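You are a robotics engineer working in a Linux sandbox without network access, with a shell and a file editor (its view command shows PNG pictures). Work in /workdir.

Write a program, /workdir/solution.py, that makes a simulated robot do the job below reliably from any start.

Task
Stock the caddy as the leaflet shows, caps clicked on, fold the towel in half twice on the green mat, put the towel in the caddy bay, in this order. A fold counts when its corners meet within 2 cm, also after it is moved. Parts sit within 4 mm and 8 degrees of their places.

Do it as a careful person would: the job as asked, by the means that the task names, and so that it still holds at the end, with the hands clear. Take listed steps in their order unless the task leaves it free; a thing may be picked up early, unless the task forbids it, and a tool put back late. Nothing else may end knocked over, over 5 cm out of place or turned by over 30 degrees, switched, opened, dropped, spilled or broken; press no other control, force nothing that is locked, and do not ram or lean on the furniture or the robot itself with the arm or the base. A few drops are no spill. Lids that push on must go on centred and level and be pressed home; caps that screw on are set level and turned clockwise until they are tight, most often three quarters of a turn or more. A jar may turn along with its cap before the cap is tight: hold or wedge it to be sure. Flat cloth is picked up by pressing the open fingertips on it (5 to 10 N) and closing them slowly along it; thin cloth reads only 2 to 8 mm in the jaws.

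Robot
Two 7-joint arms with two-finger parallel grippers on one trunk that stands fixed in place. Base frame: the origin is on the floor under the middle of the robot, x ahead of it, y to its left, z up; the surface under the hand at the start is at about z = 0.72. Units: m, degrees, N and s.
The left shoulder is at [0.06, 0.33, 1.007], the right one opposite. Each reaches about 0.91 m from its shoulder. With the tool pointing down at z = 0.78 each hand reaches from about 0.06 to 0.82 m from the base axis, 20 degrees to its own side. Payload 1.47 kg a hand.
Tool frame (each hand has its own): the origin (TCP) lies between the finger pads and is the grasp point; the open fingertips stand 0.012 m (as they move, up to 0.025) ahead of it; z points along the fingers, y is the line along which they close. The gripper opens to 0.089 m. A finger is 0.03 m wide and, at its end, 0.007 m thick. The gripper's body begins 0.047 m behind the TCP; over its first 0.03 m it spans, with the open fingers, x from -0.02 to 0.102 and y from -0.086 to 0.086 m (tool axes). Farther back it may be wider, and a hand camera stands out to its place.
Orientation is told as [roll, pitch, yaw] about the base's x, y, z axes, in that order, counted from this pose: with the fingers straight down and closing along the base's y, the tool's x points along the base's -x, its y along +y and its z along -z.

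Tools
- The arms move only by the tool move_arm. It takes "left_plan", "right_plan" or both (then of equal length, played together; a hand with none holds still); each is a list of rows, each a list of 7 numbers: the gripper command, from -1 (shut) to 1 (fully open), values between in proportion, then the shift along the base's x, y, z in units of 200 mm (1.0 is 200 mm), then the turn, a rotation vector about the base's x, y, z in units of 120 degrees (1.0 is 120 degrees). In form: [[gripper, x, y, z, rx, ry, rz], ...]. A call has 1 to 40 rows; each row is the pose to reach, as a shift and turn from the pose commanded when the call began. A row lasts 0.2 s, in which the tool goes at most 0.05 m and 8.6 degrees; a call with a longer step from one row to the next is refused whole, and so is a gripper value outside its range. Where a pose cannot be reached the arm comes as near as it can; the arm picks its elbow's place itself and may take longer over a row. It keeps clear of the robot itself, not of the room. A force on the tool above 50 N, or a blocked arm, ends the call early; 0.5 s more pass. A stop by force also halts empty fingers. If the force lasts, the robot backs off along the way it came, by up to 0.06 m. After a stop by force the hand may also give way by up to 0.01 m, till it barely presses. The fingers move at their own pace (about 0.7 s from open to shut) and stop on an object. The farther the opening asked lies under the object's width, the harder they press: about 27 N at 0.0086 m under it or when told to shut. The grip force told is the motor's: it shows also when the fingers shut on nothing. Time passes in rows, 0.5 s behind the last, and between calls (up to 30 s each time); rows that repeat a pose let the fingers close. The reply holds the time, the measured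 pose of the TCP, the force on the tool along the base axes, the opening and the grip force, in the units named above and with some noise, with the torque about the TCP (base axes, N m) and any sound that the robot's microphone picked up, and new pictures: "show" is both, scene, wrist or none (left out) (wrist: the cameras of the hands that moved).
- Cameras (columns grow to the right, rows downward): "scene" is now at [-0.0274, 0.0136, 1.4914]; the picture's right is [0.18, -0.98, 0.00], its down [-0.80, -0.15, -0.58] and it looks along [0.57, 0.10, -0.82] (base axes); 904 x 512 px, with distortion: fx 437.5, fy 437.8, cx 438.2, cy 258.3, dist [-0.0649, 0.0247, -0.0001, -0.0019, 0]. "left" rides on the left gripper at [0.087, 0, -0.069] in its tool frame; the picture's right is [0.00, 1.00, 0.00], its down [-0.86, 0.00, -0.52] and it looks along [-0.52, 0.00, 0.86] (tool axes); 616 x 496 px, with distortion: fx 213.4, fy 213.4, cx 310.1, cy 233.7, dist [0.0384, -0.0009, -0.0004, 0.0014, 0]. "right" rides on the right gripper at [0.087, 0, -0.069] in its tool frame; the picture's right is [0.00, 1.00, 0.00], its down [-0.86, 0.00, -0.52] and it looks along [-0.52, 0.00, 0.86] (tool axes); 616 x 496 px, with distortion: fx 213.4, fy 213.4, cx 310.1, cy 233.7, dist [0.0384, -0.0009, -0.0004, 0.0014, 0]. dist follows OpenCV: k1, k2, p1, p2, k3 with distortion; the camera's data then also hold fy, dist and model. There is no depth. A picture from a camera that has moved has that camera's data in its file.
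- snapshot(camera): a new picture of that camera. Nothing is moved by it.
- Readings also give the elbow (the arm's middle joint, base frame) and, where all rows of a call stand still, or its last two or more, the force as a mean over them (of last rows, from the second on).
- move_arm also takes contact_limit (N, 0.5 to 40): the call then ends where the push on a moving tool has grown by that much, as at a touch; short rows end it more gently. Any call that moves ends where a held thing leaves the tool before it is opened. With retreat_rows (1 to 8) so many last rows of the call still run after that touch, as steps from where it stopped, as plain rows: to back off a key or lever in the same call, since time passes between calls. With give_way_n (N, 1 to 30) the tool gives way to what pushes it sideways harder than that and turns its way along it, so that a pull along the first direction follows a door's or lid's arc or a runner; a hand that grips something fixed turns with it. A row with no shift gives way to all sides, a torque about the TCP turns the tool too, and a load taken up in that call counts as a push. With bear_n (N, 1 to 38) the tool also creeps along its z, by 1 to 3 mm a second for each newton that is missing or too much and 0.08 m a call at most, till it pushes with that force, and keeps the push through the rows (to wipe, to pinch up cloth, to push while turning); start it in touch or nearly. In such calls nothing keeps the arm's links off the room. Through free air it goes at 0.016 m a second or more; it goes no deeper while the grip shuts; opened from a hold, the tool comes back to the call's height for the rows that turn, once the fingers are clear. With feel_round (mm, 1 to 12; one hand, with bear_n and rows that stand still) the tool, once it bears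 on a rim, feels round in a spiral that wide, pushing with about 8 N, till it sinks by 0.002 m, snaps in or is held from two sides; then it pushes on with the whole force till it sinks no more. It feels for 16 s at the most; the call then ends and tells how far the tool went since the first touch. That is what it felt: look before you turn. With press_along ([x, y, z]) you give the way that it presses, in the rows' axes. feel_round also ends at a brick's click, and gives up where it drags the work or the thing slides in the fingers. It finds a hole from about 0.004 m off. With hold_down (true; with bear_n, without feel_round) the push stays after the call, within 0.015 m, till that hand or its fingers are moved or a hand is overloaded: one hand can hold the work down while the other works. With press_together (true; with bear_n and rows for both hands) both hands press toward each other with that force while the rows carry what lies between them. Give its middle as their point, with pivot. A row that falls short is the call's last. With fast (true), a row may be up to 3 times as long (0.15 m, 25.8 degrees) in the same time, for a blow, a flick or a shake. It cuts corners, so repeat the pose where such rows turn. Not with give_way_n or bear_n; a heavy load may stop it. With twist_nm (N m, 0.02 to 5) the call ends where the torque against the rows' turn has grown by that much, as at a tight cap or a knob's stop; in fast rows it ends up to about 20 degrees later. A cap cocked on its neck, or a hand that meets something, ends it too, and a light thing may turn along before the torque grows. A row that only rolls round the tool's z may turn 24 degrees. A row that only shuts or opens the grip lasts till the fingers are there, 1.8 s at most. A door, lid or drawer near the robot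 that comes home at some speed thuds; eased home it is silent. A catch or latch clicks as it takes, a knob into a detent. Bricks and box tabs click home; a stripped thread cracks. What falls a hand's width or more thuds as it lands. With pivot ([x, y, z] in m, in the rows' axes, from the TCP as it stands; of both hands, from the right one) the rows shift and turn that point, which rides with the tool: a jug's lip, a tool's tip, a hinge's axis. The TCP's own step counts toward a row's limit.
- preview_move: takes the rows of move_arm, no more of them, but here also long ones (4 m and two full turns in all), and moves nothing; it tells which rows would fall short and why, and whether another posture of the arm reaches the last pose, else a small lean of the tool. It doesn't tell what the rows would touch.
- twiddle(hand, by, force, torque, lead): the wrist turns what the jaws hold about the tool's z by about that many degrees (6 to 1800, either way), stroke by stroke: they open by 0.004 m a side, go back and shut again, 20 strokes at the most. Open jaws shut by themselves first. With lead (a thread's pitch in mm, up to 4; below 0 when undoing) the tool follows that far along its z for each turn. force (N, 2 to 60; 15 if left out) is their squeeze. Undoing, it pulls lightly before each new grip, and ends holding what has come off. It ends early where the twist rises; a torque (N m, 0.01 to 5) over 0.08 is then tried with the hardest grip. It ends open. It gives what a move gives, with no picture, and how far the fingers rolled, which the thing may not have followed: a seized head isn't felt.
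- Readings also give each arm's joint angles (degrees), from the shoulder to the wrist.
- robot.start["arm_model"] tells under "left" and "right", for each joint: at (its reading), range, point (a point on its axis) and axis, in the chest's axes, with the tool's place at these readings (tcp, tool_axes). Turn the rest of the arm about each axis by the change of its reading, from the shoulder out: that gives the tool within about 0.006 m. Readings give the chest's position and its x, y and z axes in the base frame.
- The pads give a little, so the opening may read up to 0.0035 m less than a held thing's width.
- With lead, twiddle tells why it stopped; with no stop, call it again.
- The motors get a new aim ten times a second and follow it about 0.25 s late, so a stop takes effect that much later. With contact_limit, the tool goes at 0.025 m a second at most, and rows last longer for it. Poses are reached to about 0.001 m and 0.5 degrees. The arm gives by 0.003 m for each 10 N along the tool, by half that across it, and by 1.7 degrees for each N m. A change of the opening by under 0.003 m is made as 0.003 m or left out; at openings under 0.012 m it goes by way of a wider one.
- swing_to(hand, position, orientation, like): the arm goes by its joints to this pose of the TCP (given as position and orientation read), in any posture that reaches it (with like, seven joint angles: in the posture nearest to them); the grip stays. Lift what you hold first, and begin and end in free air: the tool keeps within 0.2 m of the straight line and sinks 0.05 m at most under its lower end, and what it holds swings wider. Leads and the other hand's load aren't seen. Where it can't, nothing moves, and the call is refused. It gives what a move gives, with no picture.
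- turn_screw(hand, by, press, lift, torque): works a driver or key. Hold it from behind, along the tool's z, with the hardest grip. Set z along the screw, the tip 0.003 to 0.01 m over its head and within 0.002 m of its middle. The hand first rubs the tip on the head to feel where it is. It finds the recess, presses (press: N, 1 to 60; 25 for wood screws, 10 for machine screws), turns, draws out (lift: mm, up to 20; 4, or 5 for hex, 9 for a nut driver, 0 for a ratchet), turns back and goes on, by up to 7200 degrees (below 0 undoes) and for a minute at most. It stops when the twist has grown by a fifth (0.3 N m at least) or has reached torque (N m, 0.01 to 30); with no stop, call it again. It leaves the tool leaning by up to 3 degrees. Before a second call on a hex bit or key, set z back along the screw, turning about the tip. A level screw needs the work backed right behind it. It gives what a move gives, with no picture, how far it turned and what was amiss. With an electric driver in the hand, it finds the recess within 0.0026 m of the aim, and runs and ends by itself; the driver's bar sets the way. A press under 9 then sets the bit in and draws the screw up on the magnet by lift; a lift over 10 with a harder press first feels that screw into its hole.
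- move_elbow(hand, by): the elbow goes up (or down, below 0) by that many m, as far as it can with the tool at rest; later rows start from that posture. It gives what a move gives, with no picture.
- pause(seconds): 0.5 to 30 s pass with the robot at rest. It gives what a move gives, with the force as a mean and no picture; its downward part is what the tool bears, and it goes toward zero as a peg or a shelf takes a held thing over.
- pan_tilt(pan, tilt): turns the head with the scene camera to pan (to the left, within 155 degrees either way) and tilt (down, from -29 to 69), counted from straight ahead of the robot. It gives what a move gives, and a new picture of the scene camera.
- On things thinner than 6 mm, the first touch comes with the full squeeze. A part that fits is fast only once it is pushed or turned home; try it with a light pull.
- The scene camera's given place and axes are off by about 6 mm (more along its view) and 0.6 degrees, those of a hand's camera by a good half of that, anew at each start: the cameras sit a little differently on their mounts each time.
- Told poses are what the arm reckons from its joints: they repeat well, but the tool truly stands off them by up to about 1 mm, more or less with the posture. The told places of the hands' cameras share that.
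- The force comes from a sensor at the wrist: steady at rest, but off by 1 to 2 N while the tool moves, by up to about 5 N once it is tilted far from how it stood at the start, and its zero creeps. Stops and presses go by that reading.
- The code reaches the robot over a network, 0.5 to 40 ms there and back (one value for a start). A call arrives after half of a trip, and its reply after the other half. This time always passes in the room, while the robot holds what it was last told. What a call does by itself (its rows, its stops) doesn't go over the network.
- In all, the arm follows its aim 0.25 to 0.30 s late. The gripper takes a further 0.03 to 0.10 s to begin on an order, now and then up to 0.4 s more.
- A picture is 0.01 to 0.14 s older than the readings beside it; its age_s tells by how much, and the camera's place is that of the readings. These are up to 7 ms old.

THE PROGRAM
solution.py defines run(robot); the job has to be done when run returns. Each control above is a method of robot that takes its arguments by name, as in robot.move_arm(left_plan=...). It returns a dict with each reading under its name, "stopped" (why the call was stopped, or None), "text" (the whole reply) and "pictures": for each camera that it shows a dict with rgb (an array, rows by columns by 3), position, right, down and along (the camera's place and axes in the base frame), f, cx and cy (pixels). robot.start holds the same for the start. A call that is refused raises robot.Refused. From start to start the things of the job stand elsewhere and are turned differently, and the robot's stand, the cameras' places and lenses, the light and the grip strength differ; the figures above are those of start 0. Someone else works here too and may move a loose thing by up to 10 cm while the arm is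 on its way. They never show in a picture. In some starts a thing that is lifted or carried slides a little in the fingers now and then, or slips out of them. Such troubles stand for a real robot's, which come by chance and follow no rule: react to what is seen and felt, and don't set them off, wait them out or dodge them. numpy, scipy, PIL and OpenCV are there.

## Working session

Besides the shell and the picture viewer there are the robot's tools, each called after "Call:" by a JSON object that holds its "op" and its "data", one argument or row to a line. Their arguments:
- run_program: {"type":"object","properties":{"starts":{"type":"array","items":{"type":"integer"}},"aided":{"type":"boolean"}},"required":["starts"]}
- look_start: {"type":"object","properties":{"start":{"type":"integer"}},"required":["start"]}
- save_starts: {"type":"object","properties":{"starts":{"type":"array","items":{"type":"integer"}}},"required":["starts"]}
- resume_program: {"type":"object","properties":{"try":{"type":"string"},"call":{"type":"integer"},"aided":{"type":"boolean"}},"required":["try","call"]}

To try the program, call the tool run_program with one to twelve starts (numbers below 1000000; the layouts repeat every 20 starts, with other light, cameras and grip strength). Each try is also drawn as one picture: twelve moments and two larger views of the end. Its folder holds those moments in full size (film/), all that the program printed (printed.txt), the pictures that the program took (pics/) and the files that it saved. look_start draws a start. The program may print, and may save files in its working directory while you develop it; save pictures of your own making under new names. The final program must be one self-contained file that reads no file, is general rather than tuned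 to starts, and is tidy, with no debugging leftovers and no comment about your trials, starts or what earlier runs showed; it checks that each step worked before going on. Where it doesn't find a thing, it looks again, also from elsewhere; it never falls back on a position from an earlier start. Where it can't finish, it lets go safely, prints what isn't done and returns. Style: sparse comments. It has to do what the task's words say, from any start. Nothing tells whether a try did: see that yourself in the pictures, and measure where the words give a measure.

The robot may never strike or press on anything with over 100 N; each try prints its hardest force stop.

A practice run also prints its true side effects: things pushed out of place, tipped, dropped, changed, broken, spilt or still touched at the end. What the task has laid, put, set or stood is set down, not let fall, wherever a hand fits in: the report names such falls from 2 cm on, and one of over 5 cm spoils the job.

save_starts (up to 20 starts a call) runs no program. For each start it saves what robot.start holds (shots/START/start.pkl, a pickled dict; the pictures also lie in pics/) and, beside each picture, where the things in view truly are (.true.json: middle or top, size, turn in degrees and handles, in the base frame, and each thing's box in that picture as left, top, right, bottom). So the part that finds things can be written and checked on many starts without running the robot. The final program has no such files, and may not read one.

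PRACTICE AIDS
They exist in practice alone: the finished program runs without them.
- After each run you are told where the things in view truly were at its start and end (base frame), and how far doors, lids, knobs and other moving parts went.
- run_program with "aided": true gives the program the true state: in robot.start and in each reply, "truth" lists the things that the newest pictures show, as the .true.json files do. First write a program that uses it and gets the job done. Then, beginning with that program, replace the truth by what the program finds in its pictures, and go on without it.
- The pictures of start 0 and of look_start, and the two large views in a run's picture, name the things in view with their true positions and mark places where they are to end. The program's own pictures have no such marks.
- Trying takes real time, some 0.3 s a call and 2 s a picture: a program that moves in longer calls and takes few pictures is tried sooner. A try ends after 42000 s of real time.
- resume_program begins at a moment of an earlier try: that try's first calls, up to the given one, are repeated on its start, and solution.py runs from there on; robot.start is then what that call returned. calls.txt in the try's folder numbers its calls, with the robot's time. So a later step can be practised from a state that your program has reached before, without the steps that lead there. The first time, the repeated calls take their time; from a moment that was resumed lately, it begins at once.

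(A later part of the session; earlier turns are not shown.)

```bash
cd /workdir && ls && wc -l src/*.py dev/*.py && cat src/00_head.py src/10_motion.py
```

```text
__pycache__
dev
pics
runs
shots
solution.py
src
start0
tmp
    66 src/00_head.py
   184 src/10_motion.py
   139 src/20_caddy.py
   293 src/30_parts.py
    81 src/35_grips.py
   104 src/40_mat.py
    82 src/50_cloth.py
   137 src/60_towel.py
   343 src/70_stock.py
   102 dev/base.py
    25 dev/cl.py
    81 dev/dbg.py
    16 dev/e1.py
     9 dev/e10.py
    25 dev/e11.py
    43 dev/e12.py
    32 dev/e2.py
    15 dev/e3.py
    21 dev/e4.py
    40 dev/e5.py
    51 dev/e6.py
    45 dev/e7.py
    33 dev/e8.py
     8 dev/e9.py
    29 dev/kin.py
    17 dev/lib.py
    30 dev/mock.py
    18 dev/sheet.py
    11 dev/t2.py
    22 dev/t3.py
    17 dev/t_caddy.py
    22 dev/t_held.py
    20 dev/t_parts.py
    32 dev/t_plan.py
    10 dev/util.py
  2203 total
"""Stock the cleaning caddy, fold the towel twice on the mat and lay it in the caddy's bay."""
import functools
import itertools
import math

import cv2
import numpy as np
from scipy import ndimage, optimize
from scipy.spatial.transform import Rotation as Rot

TABLE = 0.72
MAT = TABLE + 0.002
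HANDS = ('left', 'right')
FULL = 0.089
TOOL_AT_REST = np.diag([-1.0, 1.0, -1.0])
UP = np.array([0.0, 0.0, 1.0])


class Failed(Exception):
    """The job can't be finished."""


class Missed(Exception):
    """A step went wrong, but can be tried again after a fresh look."""


def unit(v):
    return np.asarray(v, float) / max(np.linalg.norm(v), 1e-12)


def at(xy, z):
    return np.array([xy[0], xy[1], z], float)


def heading(v):
    return math.degrees(math.atan2(v[1], v[0]))


def toward(angle):
    return np.array([math.cos(math.radians(angle)), math.sin(math.radians(angle))])


def wrap(angle):
    return (angle + 180) % 360 - 180


def turn2(angle):
    c, s = toward(angle)
    return np.array([[c, -s], [s, c]])


def attitude(yaw, pitch=0.0):
    return Rot.from_euler('xyz', [0, pitch, yaw], degrees=True)


def lean(tilt, direction):
    """Rotation that swings the fingers by tilt degrees toward a compass direction."""
    return Rot.from_rotvec(at(toward(direction - 90), 0) * math.radians(tilt))


def split(rot):
    """A hand's rotation as a lean (rotation vector) and a yaw."""
    axis = rot.apply(UP)
    tilt = unit(np.cross(UP, axis)) * math.acos(np.clip(axis[2], -1, 1))
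    return tilt, math.degrees((Rot.from_rotvec(-tilt) * rot).as_rotvec()[2])


# ---------------------------------------------------------------- cameras and arms

class View:
    """A picture with its camera; fix is the mounting error (shift, rotation vector), gap the hand's opening."""

    def __init__(self, picture, fix=np.zeros(6), gap=None):
        self.picture, self.fix, self.gap = picture, fix, gap
        self.rgb = picture['rgb']
        axes = np.array([picture['right'], picture['down'], picture['along']], float)
        self.pos = np.array(picture['position'], float) + fix[:3] @ axes
        self.axes = Rot.from_rotvec(fix[3:]).as_matrix() @ axes
        self.f = np.array([picture['f'], picture.get('fy', picture['f'])], float)
        self.centre = np.array([picture['cx'], picture['cy']], float)
        self.dist = np.array(picture.get('dist', np.zeros(5)), float)

    def with_fix(self, fix):
        return View(self.picture, fix, self.gap)

    def project(self, points):
        q = (np.asarray(points, float) - self.pos) @ self.axes.T
        depth = np.maximum(q[..., 2], 1e-6)
        x, y = np.clip(q[..., 0] / depth, -2.2, 2.2), np.clip(q[..., 1] / depth, -2.2, 2.2)
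        k1, k2, p1, p2, k3 = self.dist
        r2 = x * x + y * y
        gain = 1 + r2 * (k1 + r2 * (k2 + r2 * k3))
        return np.stack([x * gain + 2 * p1 * x * y + p2 * (r2 + 2 * x * x),
                         y * gain + 2 * p2 * x * y + p1 * (r2 + 2 * y * y)], -1) * self.f + self.centre

    def rays(self, pixels):
        pixels = np.asarray(pixels, float)
        lens = np.array([[self.f[0], 0, self.centre[0]], [0, self.f[1], self.centre[1]], [0, 0, 1]])
        flat = cv2.undistortPointsIter(pixels.reshape(-1, 1, 2), lens, self.dist, None, None, (3, 20, 1e-9))
        rays = np.c_[flat.reshape(-1, 2), np.ones(len(flat))] @ self.axes
        return (rays / np.linalg.norm(rays, axis=1)[:, None]).reshape(pixels.shape[:-1] + (3,))

    def on_level(self, pixels, z):
        rays = self.rays(pixels)
        return self.pos + rays * ((z - self.pos[2]) / rays[..., 2])[..., None]

    def sample(self, image, points, outside=0):
        uv = self.project(points).astype(np.float32)
        grid = uv.reshape(-1, uv.shape[-2], 2)
        values = cv2.remap(image, grid, None, cv2.INTER_LINEAR, borderValue=(outside,) * 4)
        return values.reshape(uv.shape[:-1] + image.shape[2:])


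class Chain:
    """Kinematics of one arm."""

    def __init__(self, model, chest):
        self.at = np.radians(model['at'])
        self.low, self.high = np.radians(model['range']).T
        self.points = np.array(model['point']) + chest
        self.axes = np.array([unit(a) for a in model['axis']])
        self.skews = np.array([np.cross(np.eye(3), a) for a in self.axes])
        self.tcp = np.array(model['tcp']) + chest
        self.tool = Rot.from_matrix(np.array(model['tool_axes']).T).as_matrix()
        self.shoulder = self.points[0]
        self.side = np.sign(self.shoulder[1])

    def forward(self, joints):
        rot, shift, points, axes = np.eye(3), np.zeros(3), [], []
        for axis, skew, point, angle in zip(self.axes, self.skews, self.points, joints - self.at):
            points.append(rot @ point + shift)
            axes.append(rot @ axis)
            step = np.eye(3) + math.sin(angle) * skew + (1 - math.cos(angle)) * skew @ skew
            shift = shift + rot @ (point - step @ point)
            rot = rot @ step
        return rot @ self.tcp + shift, rot @ self.tool, np.array(points), np.array(axes)

    def wrist(self, pos, rot):
        return pos + rot.apply([0, 0, 0.245])

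    def twist(self, pos, rot):
        """Rough angle of the last joint with the elbow up."""
        return wrap(180 + self.side * (split(rot)[1] - heading(self.wrist(pos, rot) - self.shoulder)))

    def posture(self, pos, rot, elbow=0.0, bent=30.0):
        """Joint angles for a pose with joint 3 held at elbow degrees, or None."""
        first = -self.side * heading(self.wrist(pos, rot) - self.shoulder)
        joints = np.radians([first - 0.8 * elbow, 30, elbow, 85, 0, 60, self.twist(pos, rot)])
        aim, free = rot.as_matrix() @ TOOL_AT_REST, [0, 1, 3, 4, 5, 6]
        for _ in range(30):
            tcp, tool, points, axes = self.forward(joints)
            error = np.r_[pos - tcp, 0.3 * cv2.Rodrigues(aim @ tool.T)[0].ravel()]
            if np.linalg.norm(error) < 3e-4:
                joints = np.degrees(joints)
                joints[6] = wrap(joints[6])
                inside = np.all((joints > np.degrees(self.low) + 6) & (joints < np.degrees(self.high) - 6))
                return joints if inside and joints[3] > bent else None
            jacobian = np.c_[np.cross(axes, tcp - points), 0.3 * axes].T[:, free]
            step = jacobian.T @ np.linalg.solve(jacobian @ jacobian.T + 1e-4 * np.eye(6), error)
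            joints[free] += step * min(1, 0.5 / np.abs(step).max())
        return None


class Arms:
    """Absolute moves on top of the robot's relative rows."""

    def __init__(self, robot):
        self.robot = robot
        self.reply = robot.start
        chest = np.array(self.reply['chest position'])
        self.chain = {h: Chain(robot.start['arm_model'][h], chest) for h in HANDS}
        self.gap = {h: FULL for h in HANDS}
        self.aim = {h: self.pose(h) for h in HANDS}
        self.fix = {name: np.zeros(6) for name in (*HANDS, 'scene')}
        self.short = False
        self.snaps = 0

    def pose(self, hand):
        return (np.array(self.reply[hand + '_position'], float),
                Rot.from_euler('xyz', self.reply[hand + '_orientation'], degrees=True))

    def force(self, hand):
        return np.array(self.reply[hand + '_force'], float)

    def opening(self, hand):
        return self.reply[hand + '_opening']

    def look(self, camera):
        picture = self.robot.snapshot(camera=camera)['pictures'][camera]
        return View(picture, self.fix[camera], self.opening(camera) if camera in HANDS else None)

    def line(self, hand, pos=None, rot=None, gap=None, step=0.045, count=None, start=None):
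        """Rows (position, rotation, gap) along a straight line, turning the way the wrist can."""
        pos0, rot0 = start[:2] if start else self.aim[hand]
        pos = pos0 if pos is None else np.array(pos, float)
        rot = rot0 if rot is None else rot
        gap = (start[2] if start else self.gap[hand]) if gap is None else gap
        (tilt0, yaw0), (tilt, yaw) = split(rot0), split(rot)
        chain = self.chain[hand]
        wanted = chain.side * (chain.twist(pos, rot) - chain.twist(pos0, rot0))
        turn = wrap(yaw - yaw0)
        if abs(turn) > 5:
            turn = wanted + wrap(turn - wanted)
        angle = math.hypot(turn, math.degrees(np.linalg.norm(tilt - tilt0)))
        count = max(count or 1, math.ceil(np.linalg.norm(pos - pos0) / step), math.ceil(angle / 7.5))
        return [(pos0 + (pos - pos0) * t, Rot.from_rotvec(tilt0 + (tilt - tilt0) * t) * attitude(yaw0 + turn * t), gap)
                for t in np.arange(1, count + 1) / count]

    def play(self, ways, **options):
        """Run the rows of one or both hands; True if all of them ran."""
        count = max(len(way) for way in ways.values())
        ways = {h: list(way) + [way[-1]] * (count - len(way)) for h, way in ways.items()}
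        first = 0
        while first < count:
            plans = {h: [[min(1.0, 2 * gap / FULL - 1), *((pos - self.aim[h][0]) / 0.2),
                          *(np.degrees((rot * self.aim[h][1].inv()).as_rotvec()) / 120)]
                         for pos, rot, gap in way[first:first + 40]] for h, way in ways.items()}
            size = min(next((i for i, row in enumerate(plan) if np.linalg.norm(row[4:]) > 1.4), len(plan))
                       for plan in plans.values())
            self.reply = self.robot.move_arm(
                **{h + '_plan': np.array(plan[:size]).tolist() for h, plan in plans.items()}, **options)
            first += size
            self.short = 'out of reach' in self.reply['text']
            self.snaps += 'snap' in self.reply['text'] or 'click' in self.reply['text']
            astray = self.short or bool(self.reply['stopped'])
            for h, way in ways.items():
                pos, rot, self.gap[h] = way[first - 1]
                drifted = np.linalg.norm(self.force(h)) < 2 and np.linalg.norm(self.pose(h)[0] - pos) > 0.002
                self.aim[h] = self.pose(h) if astray or drifted or 'bear_n' in options else (pos, rot)
            if astray:
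                return False
        return True

    def move(self, hand, pos=None, rot=None, gap=None, step=0.045, count=None, **options):
        return self.play({hand: self.line(hand, pos, rot, gap, step, count)}, **options)

    def swing(self, hand, pos, rot, elbow=0.0):
        """Go by the joints to a pose in free air, in a known posture."""
        joints = self.chain[hand].posture(pos, rot, elbow)
        if joints is None:
            return False
        try:
            self.reply = self.robot.swing_to(hand=hand, position=[float(v) for v in pos], like=joints.tolist(),
                                             orientation=rot.as_euler('xyz', degrees=True).tolist())
        except self.robot.Refused:
            return False
        arrived = np.linalg.norm(self.pose(hand)[0] - pos) < 0.004 and not self.reply['stopped']
        self.aim[hand] = (np.array(pos, float), rot) if arrived else self.pose(hand)
        return arrived
```

```bash
cd /workdir && cat src/40_mat.py src/50_cloth.py src/60_towel.py dev/dbg.py dev/e12.py
```

```text
# ---------------------------------------------------------------- the mat and the towel in pictures

class Mat:
    def __init__(self, x, y, yaw, depth, width):
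        self.xy, self.yaw, self.half = np.array([x, y], float), float(yaw), np.array([depth, width]) / 2

    def world(self, uv):
        return self.xy + np.asarray(uv, float) @ turn2(self.yaw).T

    def local(self, xy):
        return (np.asarray(xy, float) - self.xy) @ turn2(self.yaw)


def channels(view):
    return cv2.split(cv2.GaussianBlur(view.rgb.astype(np.float32), (0, 0), 0.7) + 1)


def green_map(view):
    r, g, b = channels(view)
    return ramp(g / r, 1.15, 1.3) * ramp(g / b, 0.9, 1.0) * ramp(g, 15, 25)


def yellow_map(view):
    r, g, b = channels(view)
    return ramp(b / np.minimum(r, g), 0.62, 0.42) * ramp(g / r, 1.3, 1.15) * ramp(g / r, 0.55, 0.62) * ramp(g, 20, 30)


def largest_patch(mask):
    labels, count = ndimage.label(mask)
    return labels == 1 + np.bincount(labels.ravel(), minlength=2)[1:].argmax() if count else mask


def spot_mat(view):
    """The mat's rough place in a picture of the table, or None."""
    grid = level_grid((0.6, 0.2), (0.4, 0.6), 0.004, MAT)
    green = largest_patch(ndimage.binary_opening(view.sample(green_map(view), grid) > 0.5, iterations=3))
    if green.sum() * 0.004 ** 2 < 0.05:
        return None
    centre, size, angle = cv2.minAreaRect(grid[green][:, :2].astype(np.float32))
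    quarter = round(angle / 90)
    return Mat(*centre, angle - 90 * quarter, *(size[::-1] if quarter % 2 else size))


def mat_rims(view, mat, reach):
    """Pixels on the mat's edges, each with its edge's outward normal in the mat's axes."""
    grey, green = log_grey(view), green_map(view)
    offsets = np.linspace(-reach, reach, 25)
    pixels, normals = [], []
    for normal in np.array([(1, 0), (0, 1), (-1, 0), (0, -1)]):
        line = (normal + np.linspace(-0.95, 0.95, 40)[:, None] * normal[::-1]) * mat.half
        inner, outer = (view.sample(grey, lifted(mat.world(line[:, None] + (offsets + d)[:, None] * normal), MAT), 9)
                        for d in (-0.001, 0.001))
        offset, strength = peak_offsets(np.exp(outer) - np.exp(inner), offsets)
        rim = line + offset[:, None] * normal
        keep = (strength > 12) & (outer.max(1) < 8) & (view.sample(green, lifted(mat.world(rim - 0.006 * normal), MAT)) > 0.5)
        rim = view.project(lifted(mat.world(rim), MAT))
        keep &= in_sight(view, rim)
        pixels.append(rim[keep])
        normals.append(np.tile(normal, (keep.sum(), 1)))
    return np.vstack(pixels), np.vstack(normals)


def fit_mat(views, mat):
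    """Refine the mat and the mounting errors of the cameras in views {camera: [view, ...]} together."""
    prior = np.concatenate([[*mat.xy, mat.yaw, *(2 * mat.half)], *(seen[0].fix for seen in views.values())])
    spread = np.array([0.03, 0.03, 5, 0.03, 0.03] + [0.005, 0.005, 0.005, 0.009, 0.009, 0.009] * len(views))

    def unpack(values):
        return Mat(*values[:5]), [view.with_fix(fix) for fix, seen in zip(values[5:].reshape(-1, 6), views.values())
                                  for view in seen]

    def misfit(values, rims):
        mat, fixed = unpack(values)
        errors = [(mat.local(view.on_level(pixels, MAT)[:, :2]) * normals).sum(1) - np.abs(normals) @ mat.half
                  for view, (pixels, normals) in zip(fixed, rims) if len(pixels)]
        return np.concatenate([*errors, (values - prior) / spread * 0.001])

    state = prior
    for reach in (0.03, 0.012, 0.005, 0.003):
        mat, fixed = unpack(state)
        rims = [mat_rims(view, mat, reach) for view in fixed]
        state = optimize.least_squares(misfit, state, args=(rims,), loss='cauchy', f_scale=reach / 4, x_scale=spread,
                                       max_nfev=15).x
    return Mat(*state[:5]), dict(zip(views, state[5:].reshape(-1, 6)))


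def cloth_points(view, centre, half, cell=0.001, z=MAT + 0.002):
    """Points of the mat's level that the towel covers in a picture."""
    grid = level_grid(centre, half, cell, z)
    mask = (view.sample(yellow_map(view), grid) > 0.5) & in_sight(view, view.project(grid))
    return grid[largest_patch(ndimage.binary_opening(mask))][:, :2]


def cloth_tip(points, inward):
    """The outermost of the points against a compass direction, and the direction in which the cloth lies from it."""
    for _ in range(2):
        depth = points @ toward(inward)
        tip = points[depth < depth.min() + 0.004].mean(0)
        tip += toward(inward) * (depth.min() - tip @ toward(inward))
        near = points[np.linalg.norm(points - tip, axis=1) < 0.045]
        inward += np.clip(wrap(heading(near.mean(0) - tip) - inward), -20, 20)
    return tip, inward


# ---------------------------------------------------------------- handling cloth

TIP = 0.025
FINGER = 0.015


def gentle(poses):
    return all(np.linalg.norm(b[0] - a[0]) < 0.048 and (b[1] * a[1].inv()).magnitude() < math.radians(8.2)
               for a, b in zip(poses, poses[1:]))


class Hands:
    """Moves of the fingertips. A stance is (tip, nose, pitch): the compass direction of the hand's camera side,
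    and how far the fingers point that way. The hands lean further where their reach needs it."""

    def __init__(self, arms):
        self.arms = arms
        self.bearing = {}

    def tip(self, hand):
        pos, rot = self.arms.aim[hand]
        return pos - rot.apply(UP) * TIP

    def pose(self, hand, tip, nose, pitch):
        rot = attitude(nose + 180, pitch)
        home, axis = self.arms.chain[hand].shoulder - tip, rot.apply(UP)
        far = np.linalg.norm(home)
        least, most = np.arccos(np.clip((far ** 2 + 0.27 ** 2 - np.array([0.3, 0.695]) ** 2) / (2 * far * 0.27), -1, 0.97))
        angle = math.acos(axis @ home / far)
        rot = Rot.from_rotvec(unit(np.cross(home, axis)) * (np.clip(angle, least, most) - angle)) * rot
        return tip + rot.apply(UP) * TIP, rot

    def enter(self, hand, tip, nose, pitch=0):
        self.bearing[hand] = (nose, pitch)
        return self.arms.swing(hand, *self.pose(hand, np.array(tip, float), nose, pitch))

    def park(self, hand):
        return self.enter(hand, [0.3, self.arms.chain[hand].side * 0.55, 1.03], 0)

    def go(self, ways, step=0.04, gap=None, **options):
        """Follow ways {hand: [stance, ...]} of equal length together; a stance may be cut short."""
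        arms = self.arms
        rows = {h: [(*arms.aim[h], None)] for h in ways}
        last = {h: (self.tip(h), *self.bearing[h]) for h in ways}
        for goals in zip(*ways.values()):
            goals = {h: (np.array(goal[0], float), *goal[1:], *last[h][len(goal):]) for h, goal in zip(ways, goals)}
            least = max(math.ceil(np.linalg.norm(goals[h][0] - last[h][0]) / step - 1e-6) for h in ways) or 1
            for count in range(least, least + 60):
                legs = {h: [self.pose(h, *(a + (b - a) * t for a, b in zip(last[h], goals[h])))
                            for t in np.arange(1, count + 1) / count] for h in ways}
                if all(gentle(legs[h]) and gentle([self.pose(h, *last[h]), legs[h][0]]) for h in ways):
                    break
            for h in ways:
                if not gentle([rows[h][-1], legs[h][0]]):
                    legs[h] = arms.line(h, *legs[h][0], start=rows[h][-1]) + legs[h][1:]
                rows[h] += [(*leg[:2], arms.gap[h] if gap is None else gap) for leg in legs[h]]
            last = goals
        self.bearing.update({h: last[h][1:] for h in ways})
        return arms.play({h: rows[h][1:] for h in ways}, **options)

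    def over(self, point, nose, pitch, height):
        """The stance that has the fingers' rear corners at a height over a point of the mat."""
        c, s = toward(pitch)
        return at(point + FINGER * c * toward(nose), MAT + height + FINGER * abs(s)), nose, pitch

    def pinch(self, spots, gap, force=6):
        """Pinch up cloth at spots {hand: (point, nose, pitch)}; returns the openings."""
        arms = self.arms
        self.go({h: [self.over(*spot, 0.04), self.over(*spot, 0.004)] for h, spot in spots.items()}, gap=gap, step=0.02)
        press = {'bear_n': force, 'press_along': [0, 0, -1]}
        arms.play({h: [(*arms.aim[h], gap)] * 4 for h in spots}, **press)
        arms.play({h: [(*arms.aim[h], g) for g in np.linspace(gap, 0.014, 5)[1:]] for h in spots}, **press)
        arms.play({h: [(arms.aim[h][0] + 0.005 * UP, arms.aim[h][1], g) for g in (0.014, 0.014, 0)] for h in spots})
        self.go({h: [(self.tip(h) + 0.03 * UP,)] for h in spots}, step=0.015)
        for h in spots: brief(arms, h, ' up')
        return {h: arms.opening(h) for h in spots}

    def release(self, hands, gap=0.03):
        self.arms.play({h: [(*self.arms.aim[h], gap)] for h in hands})
        self.go({h: [(self.tip(h) + self.arms.aim[h][1].apply(UP) * 0.05,)] for h in hands}, step=0.02)


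# ---------------------------------------------------------------- the towel

SIDE = 0.32
PITCH = 25
HOLDS = 0.0012


class Towel:
    def __init__(self, arms):
        self.arms, self.hands, self.mat = arms, Hands(arms), None

    def park(self, hand):
        self.hands.enter(hand, [0.3, self.arms.chain[hand].side * 0.55, 1.03], 0)

    def survey(self, cameras):
        """Find the mat, and learn from its edges how the cameras are mounted."""
        arms, hands = self.arms, self.hands
        for hand in HANDS:
            self.park(hand)
        views = {'scene': [arms.look('scene')]}
        rough = spot_mat(views['scene'][0])
        for hand in cameras:
            views[hand] = []
            side = arms.chain[hand].side
            for k, (uv, z, nose) in enumerate((((-0.13, -0.06 + 0.1 * side), 0.96, -50), ((-0.1, -0.1), 0.88, 30), ((-0.06, -0.02 + 0.05 * side), 0.95, 100))):
                stance = (at(rough.world(uv), z + 0.05 * (side < 0)), side * nose, 0)
                if k == 0:
                    hands.enter(hand, *stance)
                else:
                    hands.go({hand: [stance]})
                views[hand].append(arms.look(hand))
            self.park(hand)
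        self.mat, fixes = fit_mat(views, rough)
        arms.fix.update(fixes)
        log('mat', self.mat.xy, self.mat.yaw, self.mat.half * 2, {k: v.round(4).tolist() for k, v in fixes.items()})

    def seen(self, camera='scene', centre=None, half=None):
        view = self.arms.look(camera)
        if centre is None:
            return cloth_points(view, self.mat.xy, self.mat.half + 0.03, 0.002)
        return cloth_points(view, centre, half)

    def scoop(self, tips, inset=0.02, gap=0.06):
        """Pinch the tips {hand: (point, direction of the cloth)} after a close look at each."""
        hands = self.hands
        hands.go({h: [(at(hands.tip(h), max(0.84, hands.tip(h)[2])),), hands.over(point, nose, PITCH, 0.1),
                      hands.over(point, nose, PITCH, 0.045)] for h, (point, nose) in tips.items()}, gap=gap)
        spots = {}
        for hand, (point, nose) in tips.items():
            points = self.seen(hand, point, 0.07)
            if len(points) < 200:
                raise Failed('the towel is not where it was')
            point, nose = cloth_tip(points, nose)
            log('scoop', hand, point.round(3), round(nose), 'from', tips[hand])
            spots[hand] = (point + inset * toward(nose), nose, PITCH)
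        for more in (0, 0.012):
            opening = hands.pinch({h: (p + more * toward(nose), nose, pitch) for h, (p, nose, pitch) in spots.items()}, gap + more)
            spots = {h: spot for h, spot in spots.items() if opening[h] < HOLDS}
            if not spots:
                return
        raise Failed('the pinch caught no cloth')

    def trail(self, hand, spot, direction, length):
        """Let the towel hang from one hand, then lay its lowest tip out behind it."""
        hands = self.hands
        way = toward(direction)
        nose = hands.bearing[hand][0]
        hands.go({hand: [(at(hands.tip(hand), 1.05), nose, 0), (at(spot - 0.03 * way, MAT + length + 0.03),)]})
        corners(self.arms)
        hands.go({hand: [(at(spot + s * way, MAT + length - sink),)
                         for s, sink in ((0, 0.01), (0.1, 0.06), (0.2, 0.12), (0.27, 0.19))]}, step=0.03)
        corners(self.arms)
        return cloth_tip(self.seen('scene', spot + 0.06 * way, 0.12), direction)

    def stretch(self, middle, direction, noses, least, most):
        """Draw the held points apart until the cloth is taut; returns the span."""
        hands = self.hands
        way = at(toward(direction), 0)
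        side = {h: self.arms.chain[h].side * way / 2 for h in HANDS}
        hands.go({h: [(middle + side[h] * least, noses[h], 0)] for h in HANDS})
        hands.go({h: [(middle + side[h] * most,)] for h in HANDS}, step=0.005, contact_limit=3)
        span = np.linalg.norm(hands.tip('left') - hands.tip('right'))
        log('span', round(span, 3), [self.arms.opening(h) for h in HANDS])
        return span

    def sweep(self, middle, direction, span, path, **options):
        """Carry the held edge along a path of (advance, height[, pitch]); direction points to the left hand."""
        way, ahead = toward(direction), toward(direction - 90)
        hands = self.hands
        return hands.go({h: [(at(middle + self.arms.chain[h].side * way * span / 2 + ahead * s, MAT + z),
                              hands.bearing[h][0], *more) for s, z, *more in path] for h in HANDS}, step=0.03, **options)

    def spread(self):
        arms, hands, mat = self.arms, self.hands, self.mat
        points = self.seen()
        middle = points.mean(0)
        reach = (points - middle) @ np.array([toward(a + 180) for a in range(-90, 91, 10)]).T
        tip, nose = cloth_tip(points, -90 + 10 * reach.max(0).argmax())
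        hands.enter('left', at(tip, 0.9), nose, PITCH)
        self.scoop({'left': (tip, nose)}, 0.03, 0.07)

        tip, nose = self.trail('left', mat.world([-0.15, -0.14]), 55, 0.41)
        hands.enter('right', at(tip - 0.1 * toward(nose), 1.0), nose, PITCH)
        self.scoop({'right': (tip, nose)})
        hands.go({'right': [(at(hands.tip('right'), 0.85),)]})
        hands.release(['left'], 0.04)
        hands.go({'left': [(at(mat.world([-0.1, 0.3]), 1.0), -90, 0)]})

        spot = mat.world([-0.13, 0.08])
        spot[1] = min(spot[1], -0.33 + math.sqrt(0.74 ** 2 - (spot[0] - 0.06) ** 2))
        tip, nose = self.trail('right', spot, -90, 0.43)
        self.scoop({'left': (tip, nose)})

        middle = mat.world([-0.16, 0.06])
        hands.go({'left': [(at(hands.tip('left'), 0.97),)], 'right': [(at(hands.tip('right'), 1.0),)]})
        span = self.stretch(at(middle, MAT + 0.28), 65, {'left': -115, 'right': 65}, 0.3, 0.44)
        corners(arms)
        self.sweep(middle, 65, span - 0.006, ((-0.02, 0.23), (0.02, 0.2), (0.12, 0.15), (0.2, 0.09), (0.26, 0.02)))
        corners(arms)
        hands.release(['left'], 0.04)
        hands.go({'left': [(at(hands.tip('left') + [0, 0.05, 0], 0.9),)]})
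        corners(arms)
        tip, nose = cloth_tip(self.seen(), -25)
        self.scoop({'left': (tip, nose)})

        middle = mat.world([-0.22, -0.01])
        hands.go({'left': [(at(hands.tip('left') + [0.05, -0.02, 0], 0.9),)], 'right': [(at(hands.tip('right') + [-0.05, 0.03, 0], 0.9),)]})
        span = self.stretch(at(middle, MAT + 0.36), 90, {'left': -45, 'right': 45}, 0.2, 0.32)
        corners(arms)
        self.sweep(middle, 90, span - 0.006, ((-0.03, 0.32), (0.0, 0.29), (0.08, 0.25), (0.18, 0.17), (0.28, 0.07), (0.32, 0.02)))
        hands.release(HANDS, 0.04)
        hands.go({h: [(at(hands.tip(h), 0.9),)] for h in HANDS})
        for hand in HANDS:
            self.park(hand)
        corners(arms)

# ---- dev only
import pickle, time
def note(a, h, tag=''):
    r = a.reply
    keep = [l[:170] for l in r['text'].split('\n') if not l.startswith(('left_', 'right_', 'chest', 'head', 'time', 'left joints', 'right joints', 'stopped in row'))]
    log(tag, "t", r['time_s'], f"{r[h + '_position']} {r[h + '_orientation']} F{r[h + '_force']} o{r[h + '_opening']} g{r[h + '_grip_force']} q{[round(v) for v in r[h + '_joint angles']]}", 'STOP' if r['stopped'] else '', keep or '')
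def truth(r):
    return {t['name']: t for t in r.get('truth', [])}
def tw(r):
    t = truth(r).get('towel')
    if t:
        c = np.array(t['own_corners'])
        log("   towel", t['own_corners'], 'open', t['lies_open'], 'top', t['top_z'], 'sides', np.round(np.linalg.norm(c - np.roll(c, 1, 0), axis=1), 3))
        return c
def brief(a, h, tag):
    r = a.reply
    log(f"{tag} {h[0]} t{r['time_s']} z{r[h+'_position'][2]} F{r[h+'_force']} o{r[h+'_opening']} g{r[h+'_grip_force']}", [l[:110] for l in r['text'].split('\n') if not l.startswith(('left_', 'right_', 'chest', 'head', 'time', 'left joints', 'right joints', 'stops so'))] or '')
def park(a, h):
    a.swing(h, np.array([0.3, a.chain[h].side * 0.55, 1.05]), attitude(180), -20)
def corners(a, cam='scene'):
    return tw(a.robot.snapshot(camera=cam))
MODEL = {'left': {'at': [31.41, -6.32, -2.9, 120.87, -0.37, 65.41, -151.31], 'range': [[-175.0, 175.0], [-116.0, 118.0], [-175.0, 175.0], [-3.0, 181.0], [-175.0, 175.0], [-95.0, 178.0], [-175.0, 175.0]], 'point': [[0.06, 0.33, 0.0], [0.06, 0.33, 0.0], [0.0325, 0.3468, 0.2912], [0.0783, 0.3219, 0.297], [0.3801, 0.1574, 0.2251], [0.3801, 0.1574, 0.2251], [0.4469, 0.1209, 0.1281]], 'axis': [[0.0, 0.0, -1.0], [0.5212, 0.8534, 0.0], [0.0939, -0.0573, -0.9939], [0.4777, 0.8785, -0.0056], [-0.7979, 0.4365, 0.4157], [0.48, 0.8773, 0.0002], [-0.0005, 0.0, 1.0]], 'slides': [False, False, False, False, False, False, False], 'tcp': [0.4469, 0.1209, -0.0217], 'tool_axes': [[-1.0, 0.0, -0.0005], [0.0, 1.0, 0.0], [0.0005, 0.0, -1.0]]}, 'right': {'at': [80.16, -31.32, -48.12, 124.14, -23.24, 78.9, -138.75], 'range': [[-175.0, 175.0], [-116.0, 118.0], [-175.0, 175.0], [-3.0, 181.0], [-175.0, 175.0], [-95.0, 178.0], [-175.0, 175.0]], 'point': [[0.06, -0.33, 0.0], [0.06, -0.33, 0.0], [0.034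, -0.4801, 0.2503], [0.0776, -0.4573, 0.2685], [0.3607, -0.2496, 0.2726], [0.3607, -0.2496, 0.2726], [0.4179, -0.1995, 0.1756]], 'axis': [[0.0, 0.0, 1.0], [-0.9853, 0.171, 0.0], [-0.0889, -0.5122, 0.8543], [-0.5489, 0.7408, 0.3871], [0.7378, 0.6471, -0.1922], [-0.6594, 0.7518, -0.0002], [0.0003, 0.0, -1.0]], 'slides': [False, False, False, False, False, False, False], 'tcp': [0.4179, -0.1995, 0.0258], 'tool_axes': [[-1.0, -0.0001, -0.0003], [-0.0001, 1.0, 0.0], [0.0003, 0.0, -1.0]]}}
LOG = []
def log(*args):
    with open('log.txt', 'a') as f: print(*args, file=f)
def resumed(robot):
    robot.start.setdefault('arm_model', MODEL)
    a = Arms(robot)
    for h in HANDS:
        a.gap[h] = 0 if a.opening(h) < 0.012 else a.opening(h)
    return a
def hands_resumed(a):
    H = Hands(a)
    for h in HANDS:
        r = a.aim[h][1]; t, yaw = split(r); nose = wrap(yaw + 180)
        H.bearing[h] = (nose, round(math.degrees(math.asin(-r.apply(UP)[:2] @ toward(nose)))))
    return H

_play = Arms.play
def _logged(self, ways, **options):
    ok = _play(self, ways, **options)
    if not ok and 'as much as was asked' not in self.reply['text'] or 'thud' in self.reply['text']: log('   !!', self.reply['time_s'], [l[:200] for l in self.reply['text'].split('\n') if not l.startswith(('left_', 'right_', 'chest', 'head', 'time', 'left joints', 'right joints', 'stops so'))], [[round(v) for v in self.reply[h + '_joint angles']] for h in ways])
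    return ok
Arms.play = _logged
_swing = Arms.swing
def _swung(self, hand, pos, rot, elbow=0.0):
    ok = _swing(self, hand, pos, rot, elbow)
    if not ok: log('   !! swing failed', hand, np.round(pos, 3), rot.as_euler('xyz', degrees=True).round())
    return ok
Arms.swing = _swung

NAMES={'air duster can':'can','wipes pot':'pot','blue spray bottle':'blue bottle','green spray bottle':'green bottle','swab tube':'swab tube','keyboard brush':'brush','label remover bottle':'remover','blue spray cap':'blue cap','green spray cap':'green cap','red spray cap':'red cap','teal pot lid':'lid'}
TRUE = {}
SHOTS = []
def _look(self, camera):
    r = dict(self.robot.snapshot(camera=camera), time_s=self.reply.get('time_s', 0))
    for n, t in truth(r).items():
        n = NAMES.get(n, n); old = TRUE.get(n)
        if old and 'centre' in t and n != 'towel' and np.linalg.norm(np.subtract(t['centre'], old['centre'])) > 0.004 and n != TRUE.get('held'):
            log('  ## MOVED', n, old['centre'], '->', t['centre'], 'tilt', t.get('tilt'), 'yaw', old['yaw'], t['yaw'], 'between', old['t'], r['time_s'])
        TRUE[n] = dict(t, t=r['time_s'])
    TRUE['now'] = r['time_s']
    p = r['pictures'][camera]
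    SHOTS.append(dict(camera=camera, t=r['time_s'], fix=self.fix[camera].copy(), truth=truth(r), gap=self.opening(camera) if camera in HANDS else None,
                      pose={h: (self.pose(h)[0], self.pose(h)[1].as_matrix()) for h in HANDS}))
    pickle.dump(SHOTS, open('shots.pkl', 'wb'))
    return View(p, self.fix[camera], self.opening(camera) if camera in HANDS else None)
Arms.look = _look
def off(body):
    t = TRUE.get(body.name)
    if not t: return 'no truth'
    e = (body.point(body.shape.height / 2) - t['centre']) * 1000
    return f"[{e[0]:.1f} {e[1]:.1f} {e[2]:.1f} tilt {t['tilt']}{'' if t['t'] == TRUE['now'] else ' OLD'}]"

_pick = Stocker.pick
def _picked(self, body, *args):
    TRUE['held'] = None
    _pick(self, body, *args)
    TRUE['held'] = body.name
Stocker.pick = _picked

def pair(T, middle, ahead, span, height, pitch=25):
    side = toward(ahead + 90) * span / 2
    return {h: (at(middle + s * side, MAT + height), ahead - 45 * s, pitch) for h, s in zip(HANDS, (1, -1))}
def grips(H, pitch=25):
    return {h: (H.tip(h)[:2] - FINGER * math.cos(math.radians(pitch)) * toward(H.bearing[h][0])).round(3) for h in HANDS}
def run(robot):
    a = resumed(robot); T = Towel(a); H = T.hands = hands_resumed(a)
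    T.mat = Mat(0.5603, 0.2494, 0, 0.46, 0.40)
    a.fix.update(scene=np.array([0.0047, -0.0034, 0.0051, -0.0057, -0.0015, -0.0062]), left=np.array([0.0003, -0.0017, -0.0097, -0.0023, 0.006, 0.0031]), right=np.array(RIGHT))
    pts = T.seen()
    tips = {'left': cloth_tip(pts, -45), 'right': cloth_tip(pts, 45)}
    H.enter('left', at(tips['left'][0], 0.92), tips['left'][1], 25)
    T.scoop({'left': tips['left']}, INSET, 0.05); corners(a, 'left')
    H.go({'left': [(H.tip('left') + [0, -0.025, 0],)]})
    H.enter('right', at(tips['right'][0], 1.0), tips['right'][1], 25)
    T.scoop({'right': tips['right']}, INSET, 0.05); corners(a, 'right')
    ahead = -30; way = toward(ahead)
    start = T.mat.world([-0.04, 0.02]) - way * 0.1
    span = 0.22
    m = (H.tip('left') + H.tip('right'))[:2] / 2
    steps = [pair(T, m + [0.05, 0], 0, span, 0.2), pair(T, start - 0.03 * way, ahead, span, 0.37)]
    H.go({h: [s[h] for s in steps] for h in HANDS})
    H.go({h: [pair(T, start - 0.03 * way, ahead, 0.31, 0.37)[h]] for h in HANDS}, step=0.005, contact_limit=2)
    span = np.linalg.norm(H.tip('left') - H.tip('right')) - 0.004
    log('span', span, a.opening('left'), a.opening('right')); corners(a)
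    steps = [pair(T, start + s * way, ahead, span, z) for s, z in ((-0.02, 0.345), (0.02, 0.32), (0.08, 0.27), (0.2, 0.155))]
    H.go({h: [s[h] for s in steps] for h in HANDS}, step=0.025)
    c = corners(a); corners(a, 'left'); corners(a, 'right')
    low = c[np.argsort(c[:, 2])[:2]]; low = low[np.argsort(-low[:, :2] @ toward(ahead + 90))]
    mid = low.mean(0)[:2]; ahead2 = heading(low[0] - low[1]) - 90; w2 = toward(ahead2)
    log('bottom', low, ahead2, (mid - start) @ way)
    end = mid + w2 * (INSET + 0.0136) * 0.707
    steps = [pair(T, end + s * w2, ahead2, span, z) for s, z in ((0.13, 0.135), (0.04, 0.06), (0.0, 0.025), (0.0, 0.012))]
    H.go({h: [s[h] for s in steps] for h in HANDS}, step=0.025)
    log(grips(H)); corners(a, 'left'); corners(a, 'right')
    H.release(HANDS, 0.03)
    corners(a, 'left'); corners(a, 'right')
    H.go({h: [(at(H.tip(h), 0.92),)] for h in HANDS})
    for h in HANDS: H.park(h)
    corners(a)
INSET = 0.015
RIGHT =  [-0.0016, -0.0012, 0.0016, 0.0023, -0.0071, 0.0023]
```

Call:
{"op": "resume_program", "data": {
  "try": "013_start2",
  "call": 84,
  "aided": true
}}

```text
start 2: the program ran to its end; ended at 211 s after 43 calls; force stops 0; side effects: none; picture: runs/018_start2/film.png
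truly, at the start (base frame, m): cleaning caddy middle [0.645, -0.17, 0.738], turned -88.0 degrees; air duster can middle [0.42, 0.004, 0.8], turned -12.0 degrees; wipes pot middle [0.436, -0.22, 0.761], turned 5.0 degrees; blue spray bottle middle [0.393, -0.152, 0.772], turned -2.0 degrees; green spray bottle middle [0.479, -0.127, 0.772], turned -2.0 degrees; swab tube middle [0.351, -0.301, 0.759], turned 92.0 degrees; keyboard brush middle [0.384, -0.356, 0.76], turned -135.0 degrees; label remover bottle middle [0.39, -0.065, 0.757], turned 38.0 degrees; blue spray cap middle [0.34, -0.101, 0.733], turned 177.0 degrees; green spray cap middle [0.37, -0.242, 0.733], turned -146.0 degrees; red spray cap middle [0.327, -0.353, 0.733], turned -12.0 degrees; teal pot lid middle [0.472, -0.326, 0.728], turned -70.0 degrees; towel middle [0.505, 0.295, 0.74], its own corners [[0.535, 0.346, 0.723], [0.598, 0.261, 0.76], [0.581, 0.204, 0.723], [0.371, 0.29, 0.723]], 30% lying open; green mat top [0.56, 0.25, 0.722], turned -90.0 degrees; caddy bay top [0.643, -0.1, 0.725], turned -88.0 degrees
truly, at the end (base frame, m): cleaning caddy middle [0.649, -0.176, 0.738], turned -90.0 degrees; air duster can middle [0.42, 0.004, 0.8], turned -12.0 degrees; wipes pot middle [0.436, -0.22, 0.761], turned 5.0 degrees; blue spray bottle middle [0.393, -0.152, 0.772], turned -2.0 degrees; green spray bottle middle [0.479, -0.127, 0.772], turned -2.0 degrees; swab tube middle [0.351, -0.301, 0.759], turned 92.0 degrees; keyboard brush middle [0.384, -0.356, 0.76], turned -135.0 degrees; label remover bottle middle [0.39, -0.065, 0.757], turned 38.0 degrees; blue spray cap middle [0.34, -0.101, 0.733], turned 177.0 degrees; green spray cap middle [0.37, -0.242, 0.733], turned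 -146.0 degrees; red spray cap middle [0.327, -0.353, 0.733], turned -12.0 degrees; teal pot lid middle [0.472, -0.326, 0.728], turned -70.0 degrees; towel middle [0.513, 0.279, 0.728], its own corners [[0.51, 0.442, 0.727], [0.39, 0.183, 0.723], [0.394, 0.181, 0.745], [0.536, 0.422, 0.728]], 46% lying open; green mat top [0.56, 0.25, 0.722], turned -90.0 degrees; caddy bay top [0.649, -0.106, 0.725], turned -90.0 degrees
```

```bash
cd /workdir && cat runs/018_start2/log.txt; ls runs/018_start2/pics | tail -20; cat dev/sheet.py
```

```text
scoop left [0.353 0.392] -50 from (array([0.35467705, 0.38997719]), np.float64(-49.680317642185685))
 up l t162.0 z0.7852 F[0.6, 1.4, 1.4] o0.0 g19.3 
 up l t174.6 z0.7846 F[0.5, 1.1, 1.3] o0.0024 g3.5 
   towel [[0.683, 0.386, 0.723], [0.693, 0.101, 0.741], [0.34, 0.1, 0.723], [0.354, 0.391, 0.748]] open 0.92 top 0.763 sides [0.33  0.286 0.353 0.292]
scoop right [0.342 0.101] 43 from (array([0.3443, 0.0974]), np.float64(45.00000000000222))
 up r t188.1 z0.7846 F[-0.3, 0.1, 0.5] o0.002 g23.6 
   towel [[0.68, 0.388, 0.723], [0.688, 0.097, 0.74], [0.343, 0.101, 0.763], [0.35, 0.363, 0.751]] open 0.89 top 0.764 sides [0.332 0.292 0.346 0.262]
span 0.2499207702783366 0.0029 0.002
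   towel [[0.476, 0.459, 0.766], [0.392, 0.189, 0.773], [0.317, 0.218, 1.093], [0.459, 0.458, 1.06]] open 0.1 top 1.095 sides [0.294 0.283 0.33  0.281]
   towel [[0.512, 0.437, 0.737], [0.397, 0.182, 0.723], [0.515, 0.104, 0.878], [0.658, 0.342, 0.846]] open 0.57 top 0.879 sides [0.205 0.28  0.21  0.279]
   towel [[0.512, 0.437, 0.737], [0.397, 0.182, 0.723], [0.515, 0.104, 0.878], [0.658, 0.342, 0.846]] open 0.57 top 0.879 sides [0.205 0.28  0.21  0.279]
   towel [[0.512, 0.437, 0.737], [0.397, 0.182, 0.723], [0.515, 0.104, 0.878], [0.658, 0.342, 0.846]] open 0.57 top 0.879 sides [0.205 0.28  0.21  0.279]
bottom [[0.512 0.437 0.737]
 [0.397 0.182 0.723]] -24.274441134439456 0.022965528430983997
{'left': array([0.519, 0.428]), 'right': array([0.407, 0.182])}
   towel [[0.509, 0.442, 0.727], [0.396, 0.182, 0.723], [0.393, 0.178, 0.735], [0.532, 0.426, 0.724]] open 0.46 top 0.759 sides [0.028 0.284 0.013 0.285]
   towel [[0.509, 0.442, 0.727], [0.396, 0.182, 0.723], [0.393, 0.178, 0.735], [0.532, 0.426, 0.724]] open 0.46 top 0.759 sides [0.028 0.284 0.013 0.285]
   towel [[0.51, 0.442, 0.727], [0.39, 0.183, 0.723], [0.394, 0.181, 0.745], [0.536, 0.422, 0.728]] open 0.46 top 0.756 sides [0.033 0.285 0.022 0.28 ]
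   towel [[0.51, 0.442, 0.727], [0.39, 0.183, 0.723], [0.394, 0.181, 0.745], [0.536, 0.422, 0.728]] open 0.46 top 0.756 sides [0.033 0.285 0.022 0.28 ]
   towel [[0.51, 0.442, 0.727], [0.39, 0.183, 0.723], [0.394, 0.181, 0.745], [0.536, 0.422, 0.728]] open 0.46 top 0.756 sides [0.033 0.285 0.022 0.28 ]
134_right.json
134_right.png
137_scene.json
137_scene.png
139_scene.json
139_scene.png
140_left.json
140_left.png
141_right.json
141_right.png
143_left.json
143_left.png
144_right.json
144_right.png
147_left.json
147_left.png
148_right.json
148_right.png
153_scene.json
153_scene.png
#!/usr/bin/env python3
# usage: sheet.py runprefix cols scale regex [slice]   -> tmp/a.png ; all matching runs, one block of rows each
import sys,glob,re,os,cv2,numpy as np
pre,cols,sc,pat=sys.argv[1],int(sys.argv[2]),float(sys.argv[3]),sys.argv[4]
ims=[]
for d in sorted(glob.glob(f'/workdir/runs/{pre}*')):
    fs=[f for f in sorted(glob.glob(d+'/pics/*.png'))+sorted(glob.glob(d+'/*.png')) if re.search(pat,os.path.basename(f))]
    if len(sys.argv)>5: fs=eval('fs['+sys.argv[5]+']')
    for f in fs:
        im=cv2.imread(f); n=os.path.basename(f)[:-4]
        if n.endswith('scene') and im.shape[1]==904: im=cv2.resize(im[20:392,140:602],(616,496))
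        im=cv2.resize(im,None,fx=sc,fy=sc,interpolation=cv2.INTER_AREA if sc<1 else cv2.INTER_CUBIC)
        cv2.putText(im,d.split('start')[-1]+':'+n,(4,14),0,0.45,(0,0,255),1); ims.append(im)
    while len(ims)%cols: ims.append(ims[0]*0)
H=max(i.shape[0] for i in ims);W=max(i.shape[1] for i in ims)
ims=[cv2.copyMakeBorder(i,0,H-i.shape[0],0,W-i.shape[1],0) for i in ims]
cv2.imwrite('/workdir/tmp/a.png',np.vstack([np.hstack(ims[k:k+cols]) for k in range(0,len(ims),cols)]))
print(len(ims))
```

```bash
cd /workdir && python3 dev/sheet.py 018 3 0.8 '^1[2-5].*(scene|left|right)' -12:
```

```text
12
```

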